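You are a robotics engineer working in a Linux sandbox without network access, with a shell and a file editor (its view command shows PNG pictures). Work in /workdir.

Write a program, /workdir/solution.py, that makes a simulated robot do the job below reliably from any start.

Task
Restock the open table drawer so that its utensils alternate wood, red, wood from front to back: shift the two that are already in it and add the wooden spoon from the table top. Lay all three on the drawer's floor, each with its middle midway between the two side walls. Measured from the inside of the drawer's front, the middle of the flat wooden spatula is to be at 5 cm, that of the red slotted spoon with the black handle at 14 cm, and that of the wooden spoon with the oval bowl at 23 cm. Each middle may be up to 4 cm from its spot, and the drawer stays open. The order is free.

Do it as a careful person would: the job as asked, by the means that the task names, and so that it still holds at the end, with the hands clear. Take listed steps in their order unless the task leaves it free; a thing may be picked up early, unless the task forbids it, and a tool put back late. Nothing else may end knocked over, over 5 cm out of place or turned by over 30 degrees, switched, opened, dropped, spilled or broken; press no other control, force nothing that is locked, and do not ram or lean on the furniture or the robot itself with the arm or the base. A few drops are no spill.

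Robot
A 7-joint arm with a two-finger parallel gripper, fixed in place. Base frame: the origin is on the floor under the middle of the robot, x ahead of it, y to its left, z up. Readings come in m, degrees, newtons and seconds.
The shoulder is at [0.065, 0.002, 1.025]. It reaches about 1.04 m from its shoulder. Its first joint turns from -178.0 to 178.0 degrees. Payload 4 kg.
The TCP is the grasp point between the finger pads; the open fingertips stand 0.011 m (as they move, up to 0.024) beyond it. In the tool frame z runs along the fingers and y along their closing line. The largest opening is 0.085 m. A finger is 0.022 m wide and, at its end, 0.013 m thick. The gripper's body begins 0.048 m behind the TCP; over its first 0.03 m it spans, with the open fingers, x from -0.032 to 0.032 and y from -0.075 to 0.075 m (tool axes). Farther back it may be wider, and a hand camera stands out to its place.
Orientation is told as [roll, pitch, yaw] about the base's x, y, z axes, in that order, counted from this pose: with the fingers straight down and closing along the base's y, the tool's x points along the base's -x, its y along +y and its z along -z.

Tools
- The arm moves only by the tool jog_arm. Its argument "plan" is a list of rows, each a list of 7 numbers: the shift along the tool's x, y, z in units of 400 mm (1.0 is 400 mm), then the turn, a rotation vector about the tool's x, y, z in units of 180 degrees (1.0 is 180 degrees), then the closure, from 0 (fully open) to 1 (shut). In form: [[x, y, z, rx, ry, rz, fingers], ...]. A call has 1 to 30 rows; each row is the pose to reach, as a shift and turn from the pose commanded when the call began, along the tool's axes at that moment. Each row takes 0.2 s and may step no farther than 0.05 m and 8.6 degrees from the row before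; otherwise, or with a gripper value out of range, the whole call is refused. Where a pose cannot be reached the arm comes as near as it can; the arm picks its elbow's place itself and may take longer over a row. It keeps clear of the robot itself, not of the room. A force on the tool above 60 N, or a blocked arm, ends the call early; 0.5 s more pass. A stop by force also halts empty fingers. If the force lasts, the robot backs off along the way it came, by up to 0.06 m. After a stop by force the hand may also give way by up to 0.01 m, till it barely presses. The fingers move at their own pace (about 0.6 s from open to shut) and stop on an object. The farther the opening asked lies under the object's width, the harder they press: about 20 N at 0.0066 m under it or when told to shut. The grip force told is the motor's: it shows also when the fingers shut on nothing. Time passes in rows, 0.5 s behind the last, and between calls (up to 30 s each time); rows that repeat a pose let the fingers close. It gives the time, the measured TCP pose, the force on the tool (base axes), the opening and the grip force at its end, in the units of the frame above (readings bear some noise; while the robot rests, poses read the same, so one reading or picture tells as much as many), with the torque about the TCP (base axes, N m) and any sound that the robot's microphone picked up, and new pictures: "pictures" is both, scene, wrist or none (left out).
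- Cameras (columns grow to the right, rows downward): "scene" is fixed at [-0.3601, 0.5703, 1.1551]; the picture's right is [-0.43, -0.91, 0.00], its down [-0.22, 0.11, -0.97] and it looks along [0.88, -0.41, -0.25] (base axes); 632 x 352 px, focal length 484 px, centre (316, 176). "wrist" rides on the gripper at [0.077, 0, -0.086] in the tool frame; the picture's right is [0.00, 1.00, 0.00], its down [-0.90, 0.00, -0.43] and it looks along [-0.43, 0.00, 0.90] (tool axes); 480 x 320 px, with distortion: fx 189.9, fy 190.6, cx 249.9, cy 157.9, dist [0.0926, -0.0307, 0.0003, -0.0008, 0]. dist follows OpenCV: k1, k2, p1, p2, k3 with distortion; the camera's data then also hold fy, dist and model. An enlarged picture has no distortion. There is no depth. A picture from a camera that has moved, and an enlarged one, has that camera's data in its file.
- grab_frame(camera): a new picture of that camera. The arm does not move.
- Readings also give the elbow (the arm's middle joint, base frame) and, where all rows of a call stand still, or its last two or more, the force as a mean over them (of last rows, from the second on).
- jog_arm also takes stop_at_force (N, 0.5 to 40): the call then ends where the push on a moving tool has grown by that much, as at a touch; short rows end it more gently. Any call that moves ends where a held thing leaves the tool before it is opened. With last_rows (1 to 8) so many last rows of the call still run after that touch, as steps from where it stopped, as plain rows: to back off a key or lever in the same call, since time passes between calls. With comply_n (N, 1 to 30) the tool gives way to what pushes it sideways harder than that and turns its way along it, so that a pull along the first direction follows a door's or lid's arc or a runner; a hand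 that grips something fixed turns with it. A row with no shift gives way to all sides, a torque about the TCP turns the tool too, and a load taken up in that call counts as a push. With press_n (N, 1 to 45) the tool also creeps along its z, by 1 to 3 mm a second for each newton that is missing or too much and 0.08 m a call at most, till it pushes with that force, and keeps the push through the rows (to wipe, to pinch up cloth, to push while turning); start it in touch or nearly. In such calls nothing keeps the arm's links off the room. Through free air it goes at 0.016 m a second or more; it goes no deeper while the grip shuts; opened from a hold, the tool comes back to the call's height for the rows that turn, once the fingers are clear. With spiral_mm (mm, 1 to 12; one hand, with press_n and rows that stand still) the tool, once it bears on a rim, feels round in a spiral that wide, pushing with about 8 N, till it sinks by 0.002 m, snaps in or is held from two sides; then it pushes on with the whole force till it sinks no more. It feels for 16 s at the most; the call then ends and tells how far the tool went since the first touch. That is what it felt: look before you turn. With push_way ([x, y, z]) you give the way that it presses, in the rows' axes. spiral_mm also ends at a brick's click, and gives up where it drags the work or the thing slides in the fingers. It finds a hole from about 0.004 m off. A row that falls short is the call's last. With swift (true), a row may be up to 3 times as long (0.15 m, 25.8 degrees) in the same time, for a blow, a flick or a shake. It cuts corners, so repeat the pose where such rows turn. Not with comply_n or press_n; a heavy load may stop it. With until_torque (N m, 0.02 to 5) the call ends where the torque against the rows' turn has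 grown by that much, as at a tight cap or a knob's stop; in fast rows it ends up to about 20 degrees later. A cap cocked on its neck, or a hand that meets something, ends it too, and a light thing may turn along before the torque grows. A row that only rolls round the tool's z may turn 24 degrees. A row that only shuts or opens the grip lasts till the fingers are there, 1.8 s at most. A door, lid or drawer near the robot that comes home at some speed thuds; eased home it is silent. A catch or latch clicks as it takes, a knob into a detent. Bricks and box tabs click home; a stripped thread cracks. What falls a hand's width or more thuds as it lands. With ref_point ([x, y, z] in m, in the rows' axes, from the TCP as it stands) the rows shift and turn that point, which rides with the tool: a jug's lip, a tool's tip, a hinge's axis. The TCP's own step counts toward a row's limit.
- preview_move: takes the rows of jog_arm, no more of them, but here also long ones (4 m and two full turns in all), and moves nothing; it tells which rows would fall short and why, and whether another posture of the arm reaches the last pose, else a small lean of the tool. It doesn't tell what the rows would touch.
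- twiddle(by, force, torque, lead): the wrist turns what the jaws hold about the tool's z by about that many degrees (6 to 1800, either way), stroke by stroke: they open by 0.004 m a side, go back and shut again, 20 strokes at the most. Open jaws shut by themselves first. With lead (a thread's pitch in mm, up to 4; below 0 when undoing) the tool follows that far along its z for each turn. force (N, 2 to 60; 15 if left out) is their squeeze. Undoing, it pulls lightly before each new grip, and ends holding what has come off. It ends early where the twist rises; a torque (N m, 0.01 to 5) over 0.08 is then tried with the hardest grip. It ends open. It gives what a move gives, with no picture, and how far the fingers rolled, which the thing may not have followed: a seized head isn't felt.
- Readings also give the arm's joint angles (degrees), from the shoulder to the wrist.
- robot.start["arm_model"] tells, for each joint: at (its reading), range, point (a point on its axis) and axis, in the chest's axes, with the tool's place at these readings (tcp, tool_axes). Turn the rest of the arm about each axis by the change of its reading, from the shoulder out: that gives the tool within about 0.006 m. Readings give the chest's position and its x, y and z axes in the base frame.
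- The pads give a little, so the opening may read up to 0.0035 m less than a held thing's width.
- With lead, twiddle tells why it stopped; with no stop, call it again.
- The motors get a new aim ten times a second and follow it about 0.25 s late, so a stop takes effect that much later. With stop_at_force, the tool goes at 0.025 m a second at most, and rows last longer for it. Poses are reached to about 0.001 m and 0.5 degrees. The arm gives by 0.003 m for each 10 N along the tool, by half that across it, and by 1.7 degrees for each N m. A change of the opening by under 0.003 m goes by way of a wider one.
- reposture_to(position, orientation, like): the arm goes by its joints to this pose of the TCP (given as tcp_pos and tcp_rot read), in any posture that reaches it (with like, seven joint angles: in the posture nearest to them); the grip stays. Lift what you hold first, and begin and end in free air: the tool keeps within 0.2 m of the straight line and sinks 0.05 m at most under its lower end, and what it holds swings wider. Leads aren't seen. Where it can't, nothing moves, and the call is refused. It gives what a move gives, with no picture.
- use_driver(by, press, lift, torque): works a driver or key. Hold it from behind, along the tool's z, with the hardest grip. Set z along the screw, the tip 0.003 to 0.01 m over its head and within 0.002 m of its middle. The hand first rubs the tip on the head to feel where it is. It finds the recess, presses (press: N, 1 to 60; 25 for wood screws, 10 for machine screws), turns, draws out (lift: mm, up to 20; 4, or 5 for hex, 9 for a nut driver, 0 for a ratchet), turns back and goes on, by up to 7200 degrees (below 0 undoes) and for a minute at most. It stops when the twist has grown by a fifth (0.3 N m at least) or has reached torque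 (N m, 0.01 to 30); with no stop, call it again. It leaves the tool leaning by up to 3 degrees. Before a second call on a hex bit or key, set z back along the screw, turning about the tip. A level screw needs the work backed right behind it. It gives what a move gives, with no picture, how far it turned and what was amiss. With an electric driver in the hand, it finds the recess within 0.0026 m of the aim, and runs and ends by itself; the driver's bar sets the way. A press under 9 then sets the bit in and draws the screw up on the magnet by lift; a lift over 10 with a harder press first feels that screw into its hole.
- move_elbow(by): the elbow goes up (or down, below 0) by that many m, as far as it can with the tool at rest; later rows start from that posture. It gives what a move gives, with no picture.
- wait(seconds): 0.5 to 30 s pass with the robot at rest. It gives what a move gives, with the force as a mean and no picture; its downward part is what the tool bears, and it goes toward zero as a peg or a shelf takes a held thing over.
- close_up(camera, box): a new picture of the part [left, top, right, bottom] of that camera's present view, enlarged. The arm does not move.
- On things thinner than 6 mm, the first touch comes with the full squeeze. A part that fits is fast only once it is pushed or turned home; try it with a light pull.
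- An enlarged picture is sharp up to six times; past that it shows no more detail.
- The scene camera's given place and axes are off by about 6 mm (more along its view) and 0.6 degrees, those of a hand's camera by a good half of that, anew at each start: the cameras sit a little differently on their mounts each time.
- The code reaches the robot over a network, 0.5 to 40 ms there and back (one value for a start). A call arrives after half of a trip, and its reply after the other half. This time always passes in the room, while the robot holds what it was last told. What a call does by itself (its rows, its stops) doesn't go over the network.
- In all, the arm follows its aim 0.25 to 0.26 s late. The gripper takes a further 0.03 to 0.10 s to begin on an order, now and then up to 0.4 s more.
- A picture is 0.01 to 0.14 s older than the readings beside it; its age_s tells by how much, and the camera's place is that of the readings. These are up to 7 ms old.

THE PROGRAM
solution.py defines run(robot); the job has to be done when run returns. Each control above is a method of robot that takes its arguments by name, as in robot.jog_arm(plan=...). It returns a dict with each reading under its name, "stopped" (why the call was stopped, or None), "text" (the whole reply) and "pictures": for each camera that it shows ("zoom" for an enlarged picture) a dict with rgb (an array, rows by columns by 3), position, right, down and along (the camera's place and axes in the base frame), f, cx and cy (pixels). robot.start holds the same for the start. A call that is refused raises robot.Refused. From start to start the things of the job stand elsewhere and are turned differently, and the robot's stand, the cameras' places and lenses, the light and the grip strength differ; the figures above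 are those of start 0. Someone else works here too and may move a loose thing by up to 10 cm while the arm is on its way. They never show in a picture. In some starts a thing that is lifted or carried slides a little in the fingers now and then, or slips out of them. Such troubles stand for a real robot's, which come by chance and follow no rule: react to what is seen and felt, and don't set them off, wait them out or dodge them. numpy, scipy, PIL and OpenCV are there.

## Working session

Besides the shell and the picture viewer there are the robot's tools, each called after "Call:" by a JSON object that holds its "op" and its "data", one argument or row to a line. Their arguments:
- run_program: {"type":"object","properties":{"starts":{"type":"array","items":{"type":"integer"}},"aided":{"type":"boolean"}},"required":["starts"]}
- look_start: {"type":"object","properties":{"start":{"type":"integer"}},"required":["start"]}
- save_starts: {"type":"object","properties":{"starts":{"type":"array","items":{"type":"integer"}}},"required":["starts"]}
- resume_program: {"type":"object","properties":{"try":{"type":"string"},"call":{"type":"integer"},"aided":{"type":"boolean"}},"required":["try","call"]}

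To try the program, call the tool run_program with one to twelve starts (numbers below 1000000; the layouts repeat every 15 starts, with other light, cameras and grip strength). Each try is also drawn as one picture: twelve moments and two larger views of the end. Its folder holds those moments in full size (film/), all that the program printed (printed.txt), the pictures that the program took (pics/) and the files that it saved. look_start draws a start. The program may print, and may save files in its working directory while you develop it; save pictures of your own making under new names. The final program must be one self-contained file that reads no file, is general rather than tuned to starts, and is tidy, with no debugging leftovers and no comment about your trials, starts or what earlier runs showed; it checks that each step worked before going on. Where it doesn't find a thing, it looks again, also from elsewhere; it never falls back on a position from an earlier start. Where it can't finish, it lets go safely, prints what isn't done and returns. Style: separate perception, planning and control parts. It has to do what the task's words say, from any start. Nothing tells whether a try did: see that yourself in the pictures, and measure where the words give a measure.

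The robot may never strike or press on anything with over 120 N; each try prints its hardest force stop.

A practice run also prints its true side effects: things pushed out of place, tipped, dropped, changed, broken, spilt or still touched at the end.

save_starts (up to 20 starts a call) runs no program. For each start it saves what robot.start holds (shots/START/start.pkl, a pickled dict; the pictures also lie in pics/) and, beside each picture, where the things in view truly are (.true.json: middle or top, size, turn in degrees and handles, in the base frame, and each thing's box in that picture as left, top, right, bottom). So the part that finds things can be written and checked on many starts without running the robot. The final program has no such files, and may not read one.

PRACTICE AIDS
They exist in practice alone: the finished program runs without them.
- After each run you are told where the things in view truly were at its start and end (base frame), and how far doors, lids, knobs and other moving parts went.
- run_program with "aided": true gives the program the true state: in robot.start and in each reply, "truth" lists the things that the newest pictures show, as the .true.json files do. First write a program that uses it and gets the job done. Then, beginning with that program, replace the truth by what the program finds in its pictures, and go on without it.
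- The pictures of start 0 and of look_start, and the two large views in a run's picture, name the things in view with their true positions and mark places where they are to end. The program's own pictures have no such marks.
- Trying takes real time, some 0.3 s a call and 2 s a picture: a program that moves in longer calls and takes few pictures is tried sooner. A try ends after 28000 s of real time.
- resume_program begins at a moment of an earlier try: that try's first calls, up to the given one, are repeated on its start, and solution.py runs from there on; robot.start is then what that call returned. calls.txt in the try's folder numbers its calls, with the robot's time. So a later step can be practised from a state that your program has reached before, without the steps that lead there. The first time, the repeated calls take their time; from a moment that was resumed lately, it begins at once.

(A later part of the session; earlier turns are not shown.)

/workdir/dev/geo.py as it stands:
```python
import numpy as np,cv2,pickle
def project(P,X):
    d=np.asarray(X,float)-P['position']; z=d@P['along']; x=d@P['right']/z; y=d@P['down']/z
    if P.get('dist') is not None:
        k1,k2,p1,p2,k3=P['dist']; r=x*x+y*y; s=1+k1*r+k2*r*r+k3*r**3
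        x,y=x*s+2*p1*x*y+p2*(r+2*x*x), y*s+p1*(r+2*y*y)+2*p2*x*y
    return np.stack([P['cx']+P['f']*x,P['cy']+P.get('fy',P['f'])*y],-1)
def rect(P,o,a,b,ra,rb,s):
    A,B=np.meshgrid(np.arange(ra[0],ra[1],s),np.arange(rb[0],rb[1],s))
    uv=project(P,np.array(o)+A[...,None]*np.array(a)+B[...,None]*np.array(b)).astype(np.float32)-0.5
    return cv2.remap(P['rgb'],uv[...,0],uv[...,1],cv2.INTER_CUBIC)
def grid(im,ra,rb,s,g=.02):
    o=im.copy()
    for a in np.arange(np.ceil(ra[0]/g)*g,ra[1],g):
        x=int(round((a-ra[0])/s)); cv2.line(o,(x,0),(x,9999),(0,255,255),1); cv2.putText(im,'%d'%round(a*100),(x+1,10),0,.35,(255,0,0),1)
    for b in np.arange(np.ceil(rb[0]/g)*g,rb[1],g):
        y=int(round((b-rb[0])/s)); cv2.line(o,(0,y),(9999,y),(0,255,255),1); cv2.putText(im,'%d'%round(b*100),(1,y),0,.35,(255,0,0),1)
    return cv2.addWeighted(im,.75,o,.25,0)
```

View /workdir/dev/v.png

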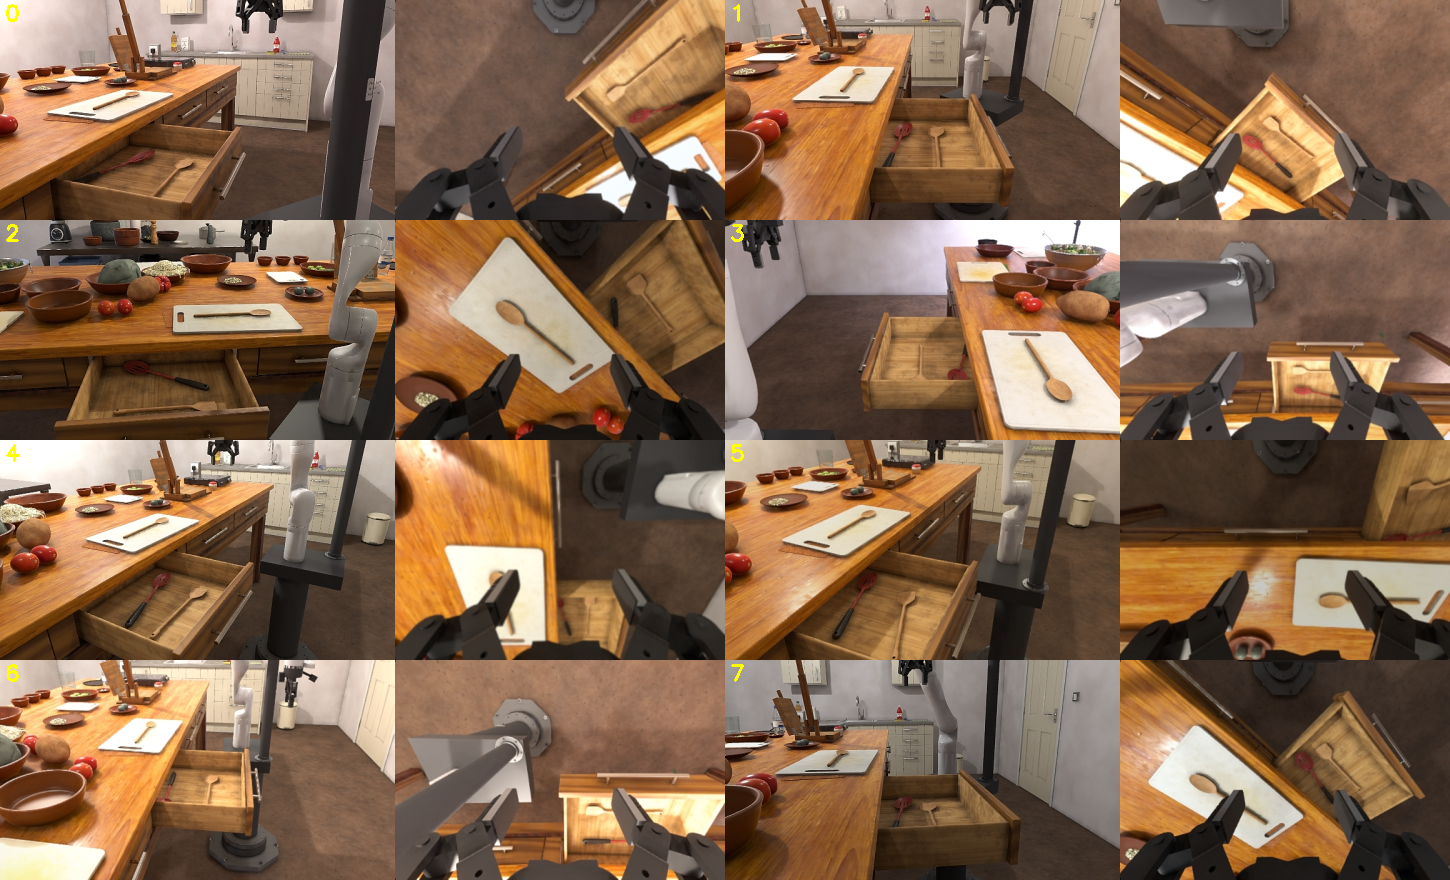

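View /workdir/dev/v2.png

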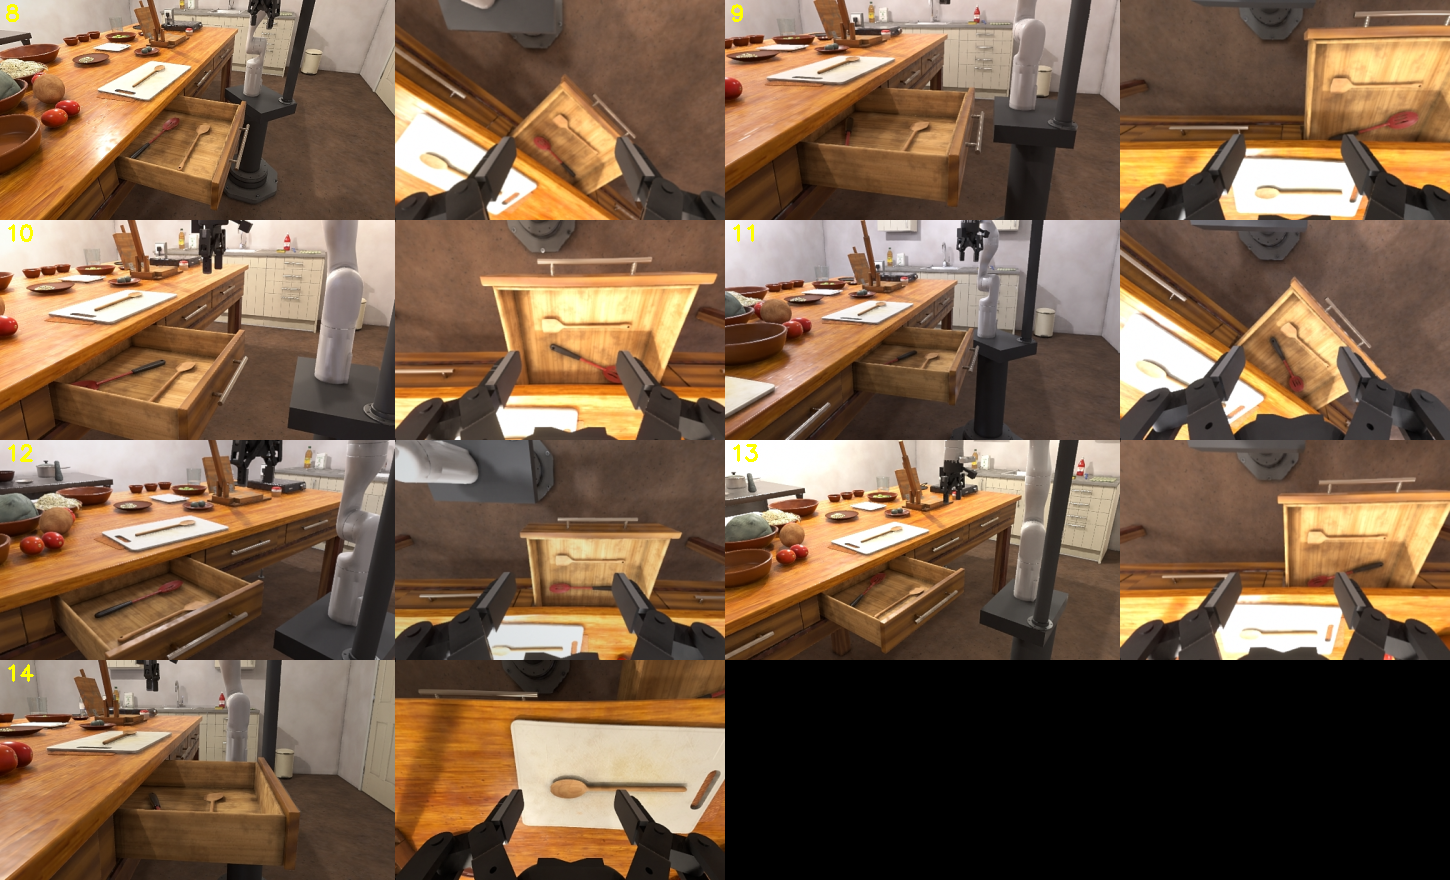

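```bash
cd /workdir && cat > dev/m2.py <<'E'
from geo import *
import glob,sys,collections
rows=[]
for r in sorted(glob.glob('runs/*/log.pkl')):
    L=pickle.load(open(r,'rb'))
    print(r,collections.Counter(e['tag'] for e in L))
    if '007' in r and len(rows)<12:
        g=lambda t,i=0:([e for e in L if e['tag']==t] or [L[1]])[i]['pic']['rgb']
        rows.append(np.hstack([cv2.resize(x,(360,240),interpolation=cv2.INTER_AREA) for x in (g('front'),g('side'),g('frontz',-1),g('table'),g('hover'))]))
cv2.imwrite('dev/v.png',np.vstack(rows[:6])[...,::-1]);cv2.imwrite('dev/v2.png',np.vstack(rows[6:])[...,::-1])
E
python3 dev/m2.py
```

```text
runs/002_start12/log.pkl Counter({'front0': 1, 'front0.5': 1, 'front0.65': 1, 'front0.85': 1, 'front1.0': 1, 'side': 1, 'v0': 1, 'v0z': 1, 'v0z2': 1, 'v1': 1, 'v1z': 1, 'v2': 1, 'v2z': 1, 'sz': 1})
runs/003_start12/log.pkl Counter({'w': 6, 'A': 1, 'B': 1, 'C': 1, 'sp0': 1, 'sp1': 1, 'sp2': 1, 'sp': 1, 'sl': 1, 'ws': 1})
runs/004_start0/log.pkl Counter({'start_scene': 1, 'start_wrist': 1, 'front': 1, 'frontz': 1, 'side': 1})
runs/004_start12/log.pkl Counter({'front': 5, 'frontz': 5, 'hover': 3, 'start_scene': 1, 'start_wrist': 1, 'side': 1, 'table': 1, 'tablez': 1})
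runs/006_start0/log.pkl Counter({'front': 7, 'frontz': 7, 'hover': 4, 'table': 2, 'tablez': 2, 'start_scene': 1, 'start_wrist': 1, 'side': 1})
runs/006_start6/log.pkl Counter({'front': 5, 'frontz': 5, 'hover': 3, 'start_scene': 1, 'start_wrist': 1, 'side': 1, 'table': 1, 'tablez': 1})
runs/007_start16/log.pkl Counter({'front': 10, 'frontz': 10, 'hover': 4, 'table': 4, 'tablez': 4, 'start_scene': 1, 'start_wrist': 1, 'side': 1})
runs/007_start17/log.pkl Counter({'front': 5, 'frontz': 5, 'hover': 3, 'start_scene': 1, 'start_wrist': 1, 'side': 1, 'table': 1, 'tablez': 1})
runs/007_start18/log.pkl Counter({'front': 5, 'frontz': 5, 'hover': 3, 'start_scene': 1, 'start_wrist': 1, 'side': 1, 'table': 1, 'tablez': 1})
runs/007_start19/log.pkl Counter({'front': 5, 'frontz': 5, 'hover': 3, 'start_scene': 1, 'start_wrist': 1, 'side': 1, 'table': 1, 'tablez': 1})
runs/007_start20/log.pkl Counter({'front': 6, 'frontz': 6, 'hover': 4, 'start_scene': 1, 'start_wrist': 1, 'side': 1, 'table': 1, 'tablez': 1})
runs/007_start22/log.pkl Counter({'front': 5, 'frontz': 5, 'hover': 3, 'start_scene': 1, 'start_wrist': 1, 'side': 1, 'table': 1, 'tablez': 1})
runs/007_start23/log.pkl Counter({'front': 5, 'frontz': 5, 'hover': 3, 'start_scene': 1, 'start_wrist': 1, 'side': 1, 'table': 1, 'tablez': 1})
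runs/007_start24/log.pkl Counter({'front': 5, 'frontz': 5, 'hover': 3, 'start_scene': 1, 'start_wrist': 1, 'side': 1, 'table': 1, 'tablez': 1})
runs/007_start25/log.pkl Counter({'front': 6, 'frontz': 6, 'hover': 3, 'table': 2, 'tablez': 2, 'start_scene': 1, 'start_wrist': 1, 'side': 1})
runs/007_start26/log.pkl Counter({'front': 6, 'frontz': 6, 'hover': 4, 'start_scene': 1, 'start_wrist': 1, 'side': 1, 'table': 1, 'tablez': 1})
runs/007_start28/log.pkl Counter({'front': 8, 'frontz': 8, 'hover': 6, 'table': 3, 'tablez': 3, 'start_scene': 1, 'start_wrist': 1, 'side': 1})
runs/007_start29/log.pkl Counter({'front': 9, 'frontz': 9, 'hover': 7, 'table': 5, 'tablez': 5, 'start_scene': 1, 'start_wrist': 1, 'side': 1})
```

View /workdir/dev/v.png

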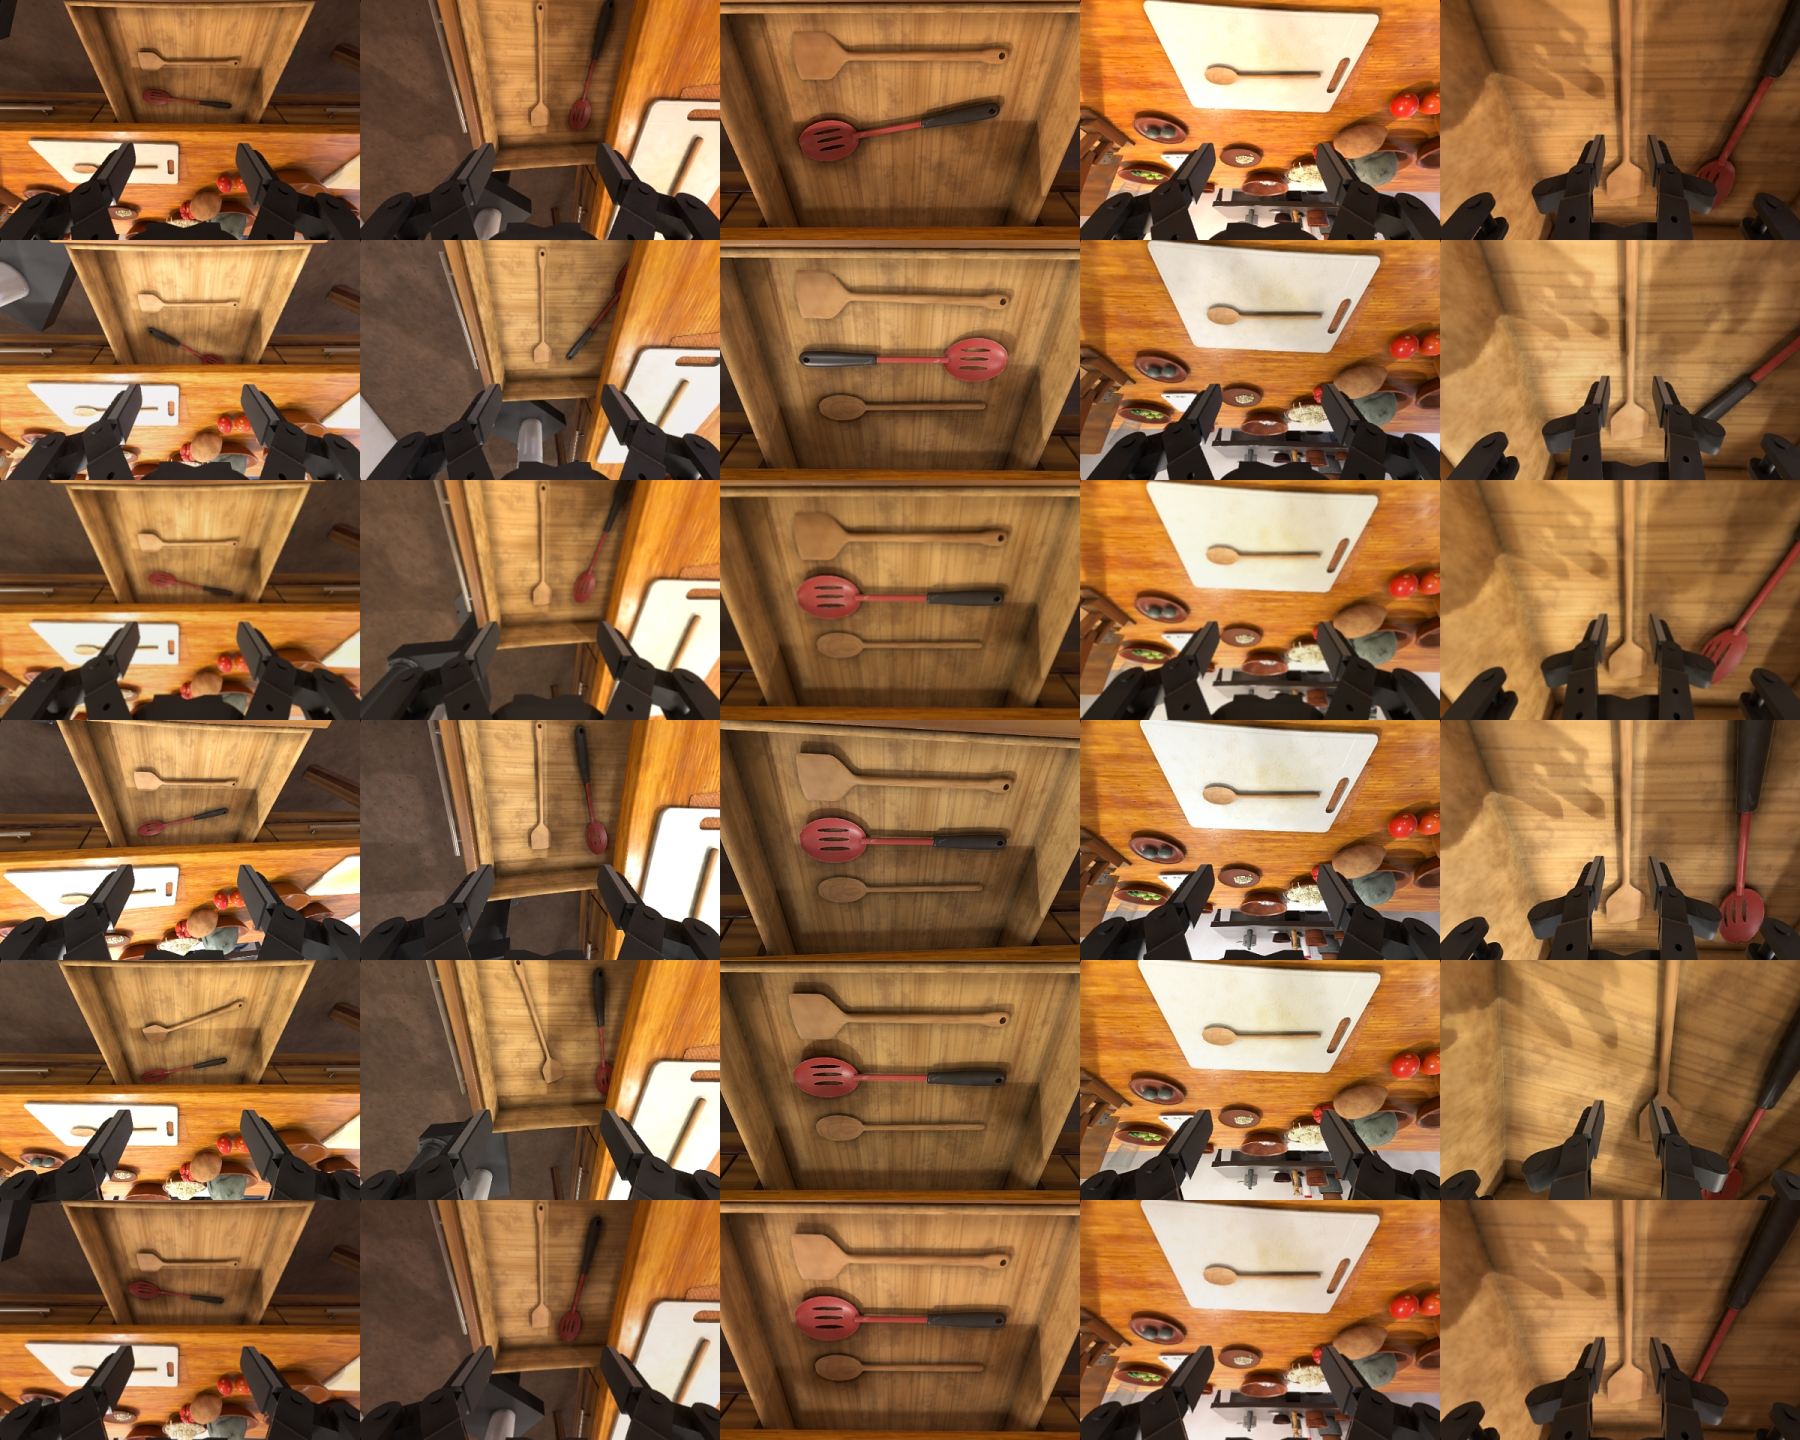

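Call:
{"op": "save_starts", "data": {
  "starts": [30,31,32,33,34,35,36,37,38,39,40,41,42,43,44,45,46,47,48,49]
}}

```text
shots/30: start.pkl, pics/000_scene.true.json, pics/000_wrist.true.json
shots/31: start.pkl, pics/000_scene.true.json, pics/000_wrist.true.json
shots/32: start.pkl, pics/000_scene.true.json, pics/000_wrist.true.json
shots/33: start.pkl, pics/000_scene.true.json, pics/000_wrist.true.json
shots/34: start.pkl, pics/000_scene.true.json, pics/000_wrist.true.json
shots/35: start.pkl, pics/000_scene.true.json, pics/000_wrist.true.json
shots/36: start.pkl, pics/000_scene.true.json, pics/000_wrist.true.json
shots/37: start.pkl, pics/000_scene.true.json, pics/000_wrist.true.json
shots/38: start.pkl, pics/000_scene.true.json, pics/000_wrist.true.json
shots/39: start.pkl, pics/000_scene.true.json, pics/000_wrist.true.json
shots/40: start.pkl, pics/000_scene.true.json, pics/000_wrist.true.json
shots/41: start.pkl, pics/000_scene.true.json, pics/000_wrist.true.json
shots/42: start.pkl, pics/000_scene.true.json, pics/000_wrist.true.json
shots/43: start.pkl, pics/000_scene.true.json, pics/000_wrist.true.json
shots/44: start.pkl, pics/000_scene.true.json, pics/000_wrist.true.json
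shots/45: start.pkl, pics/000_scene.true.json, pics/000_wrist.true.json
shots/46: start.pkl, pics/000_scene.true.json, pics/000_wrist.true.json
shots/47: start.pkl, pics/000_scene.true.json, pics/000_wrist.true.json
shots/48: start.pkl, pics/000_scene.true.json, pics/000_wrist.true.json
shots/49: start.pkl, pics/000_scene.true.json, pics/000_wrist.true.json
```

```bash
cd /workdir && python3 - <<'E'
import pickle,numpy as np,json
L=pickle.load(open('runs/007_start17/log.pkl','rb'))
for e in L[:5]:
    print(e['tag'],{k:(np.round(v,4).tolist() if k not in('rgb','model') else None) for k,v in e['pic'].items() if not isinstance(v,str)})
S=pickle.load(open('shots/3/start.pkl','rb')); print(S.keys())
import glob
print(open(glob.glob('shots/3/pics/*scene.true.json')[0]).read()[:1500])
E
```

```text
start_scene {'position': [0.6551, 1.01, 1.2362], 'right': [-0.9269, 0.3754, 0.0], 'down': [0.1276, 0.3152, -0.9404], 'along': [-0.353, -0.8716, -0.34], 'f': 483.6, 'cx': 316.0, 'cy': 176.0, 'age_s': 0.089, 'rgb': None}
start_wrist {'position': [0.0515, 0.3543, 1.2225], 'right': [-0.0012, 1.0, -0.0011], 'down': [0.9025, 0.0016, 0.4307], 'along': [0.4307, -0.0005, -0.9025], 'f': 189.9, 'cx': 249.9, 'cy': 157.9, 'fy': 190.6, 'dist': [0.0926, -0.0307, 0.0003, -0.0008, 0.0], 'age_s': 0.076, 'rgb': None}
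front {'position': [0.3304, 0.4255, 1.1997], 'right': [0.7072, 0.707, 0.0073], 'down': [0.5302, -0.5371, 0.6561], 'along': [0.4679, -0.4601, -0.7546], 'f': 189.9, 'cx': 249.9, 'cy': 157.9, 'fy': 190.6, 'dist': [0.0926, -0.0307, 0.0003, -0.0008, 0.0], 'age_s': 0.088, 'rgb': None}
frontz {'position': [0.3304, 0.4255, 1.1996], 'right': [0.7071, 0.707, 0.0073], 'down': [0.5302, -0.537, 0.6561], 'along': [0.4679, -0.4601, -0.7546], 'f': 368.9, 'cx': 243.0, 'cy': 289.6, 'age_s': 0.104, 'rgb': None}
side {'position': [0.5071, 0.3906, 1.1715], 'right': [0.7125, -0.6977, 0.0743], 'down': [-0.6335, -0.5942, 0.4956], 'along': [-0.3017, -0.4002, -0.8653], 'f': 189.9, 'cx': 249.9, 'cy': 157.9, 'fy': 190.6, 'dist': [0.0926, -0.0307, 0.0003, -0.0008, 0.0], 'age_s': 0.089, 'rgb': None}
dict_keys(['stopped', 'text', 'time_s', 'tcp_pos', 'tcp_rot', 'contact_force', 'wrist_torque', 'grip_width', 'grip_force', 'joint angles', 'elbow', 'chest position', 'chest axes', 'pictures', 'arm_model'])
{"time_s": 0.0, "things": [{"name": "wooden spatula", "centre": [0.395, 0.535, 0.759], "size": [0.297, 0.057, 0.011], "yaw": -90.0, "tilt": 0, "foot_top_z": [0.753, 0.765], "handles": [[0.395, 0.596, 0.759]], "box": [298, 197, 324, 256]}, {"name": "spoon drawer", "top": [0.463, 0.535, 0.754], "size": [0.45, 0.4], "yaw": -90.0}, {"name": "slotted spoon", "centre": [0.55, 0.551, 0.765], "size": [0.324, 0.066, 0.023], "yaw": -105.0, "tilt": 0, "foot_top_z": [0.753, 0.777], "handles": [[0.577, 0.651, 0.762]], "box": [356, 197, 388, 256]}, {"name": "wooden spoon", "centre": [0.724, 0.273, 0.919], "size": [0.299, 0.048, 0.016], "yaw": -90.0, "tilt": 0, "foot_top_z": [0.911, 0.927], "handles": [[0.724, 0.332, 0.917]], "box": [480, 189, 556, 290]}]}
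```

```bash
cd /workdir && cat > dev/t4.py <<'E'
from geo import *
import glob,sys
HW,W=0.225,0.012
lines=[((x,-.249,.859),(x,.249,.859)) for x in (-.031,-.012)]+[((0,y,.845),(.285,y,.845)) for y in (-HW-W,-HW,HW,HW+W)]+[((0,-HW,.845),(0,HW,.845))]
lines+=[((0,y,.754),(.4,y,.754)) for y in (-HW,HW)]+[((0,-HW,.754),(0,HW,.754))]+[((.285,-.5,z),(.285,.5,z)) for z in (.864,.9)]
out=[]
for r in ['007_start17','007_start19','007_start25']:
    L=pickle.load(open(f'runs/{r}/log.pkl','rb')); row=[]
    for t in ('front','side'):
        e=[e for e in L if e['tag']==t][0]; D=e['drawer']; k=3
        im=cv2.resize(e['pic']['rgb'],None,fx=k,fy=k,interpolation=cv2.INTER_CUBIC)
        for a,b in lines:
            p=np.linspace(a,b,25)@D[:3,:3].T+D[:3,3]
            for u in project(e['pic'],p)*k:
                if np.all(np.abs(u)<5000): cv2.circle(im,tuple(np.int32(u)),1,(0,255,255),-1)
        row.append(im[:660,200:1200])
    out.append(np.hstack(row))
cv2.imwrite('dev/v.png',np.vstack(out[:2])[...,::-1])
E
python3 dev/t4.py
```

```text
(no output)
```

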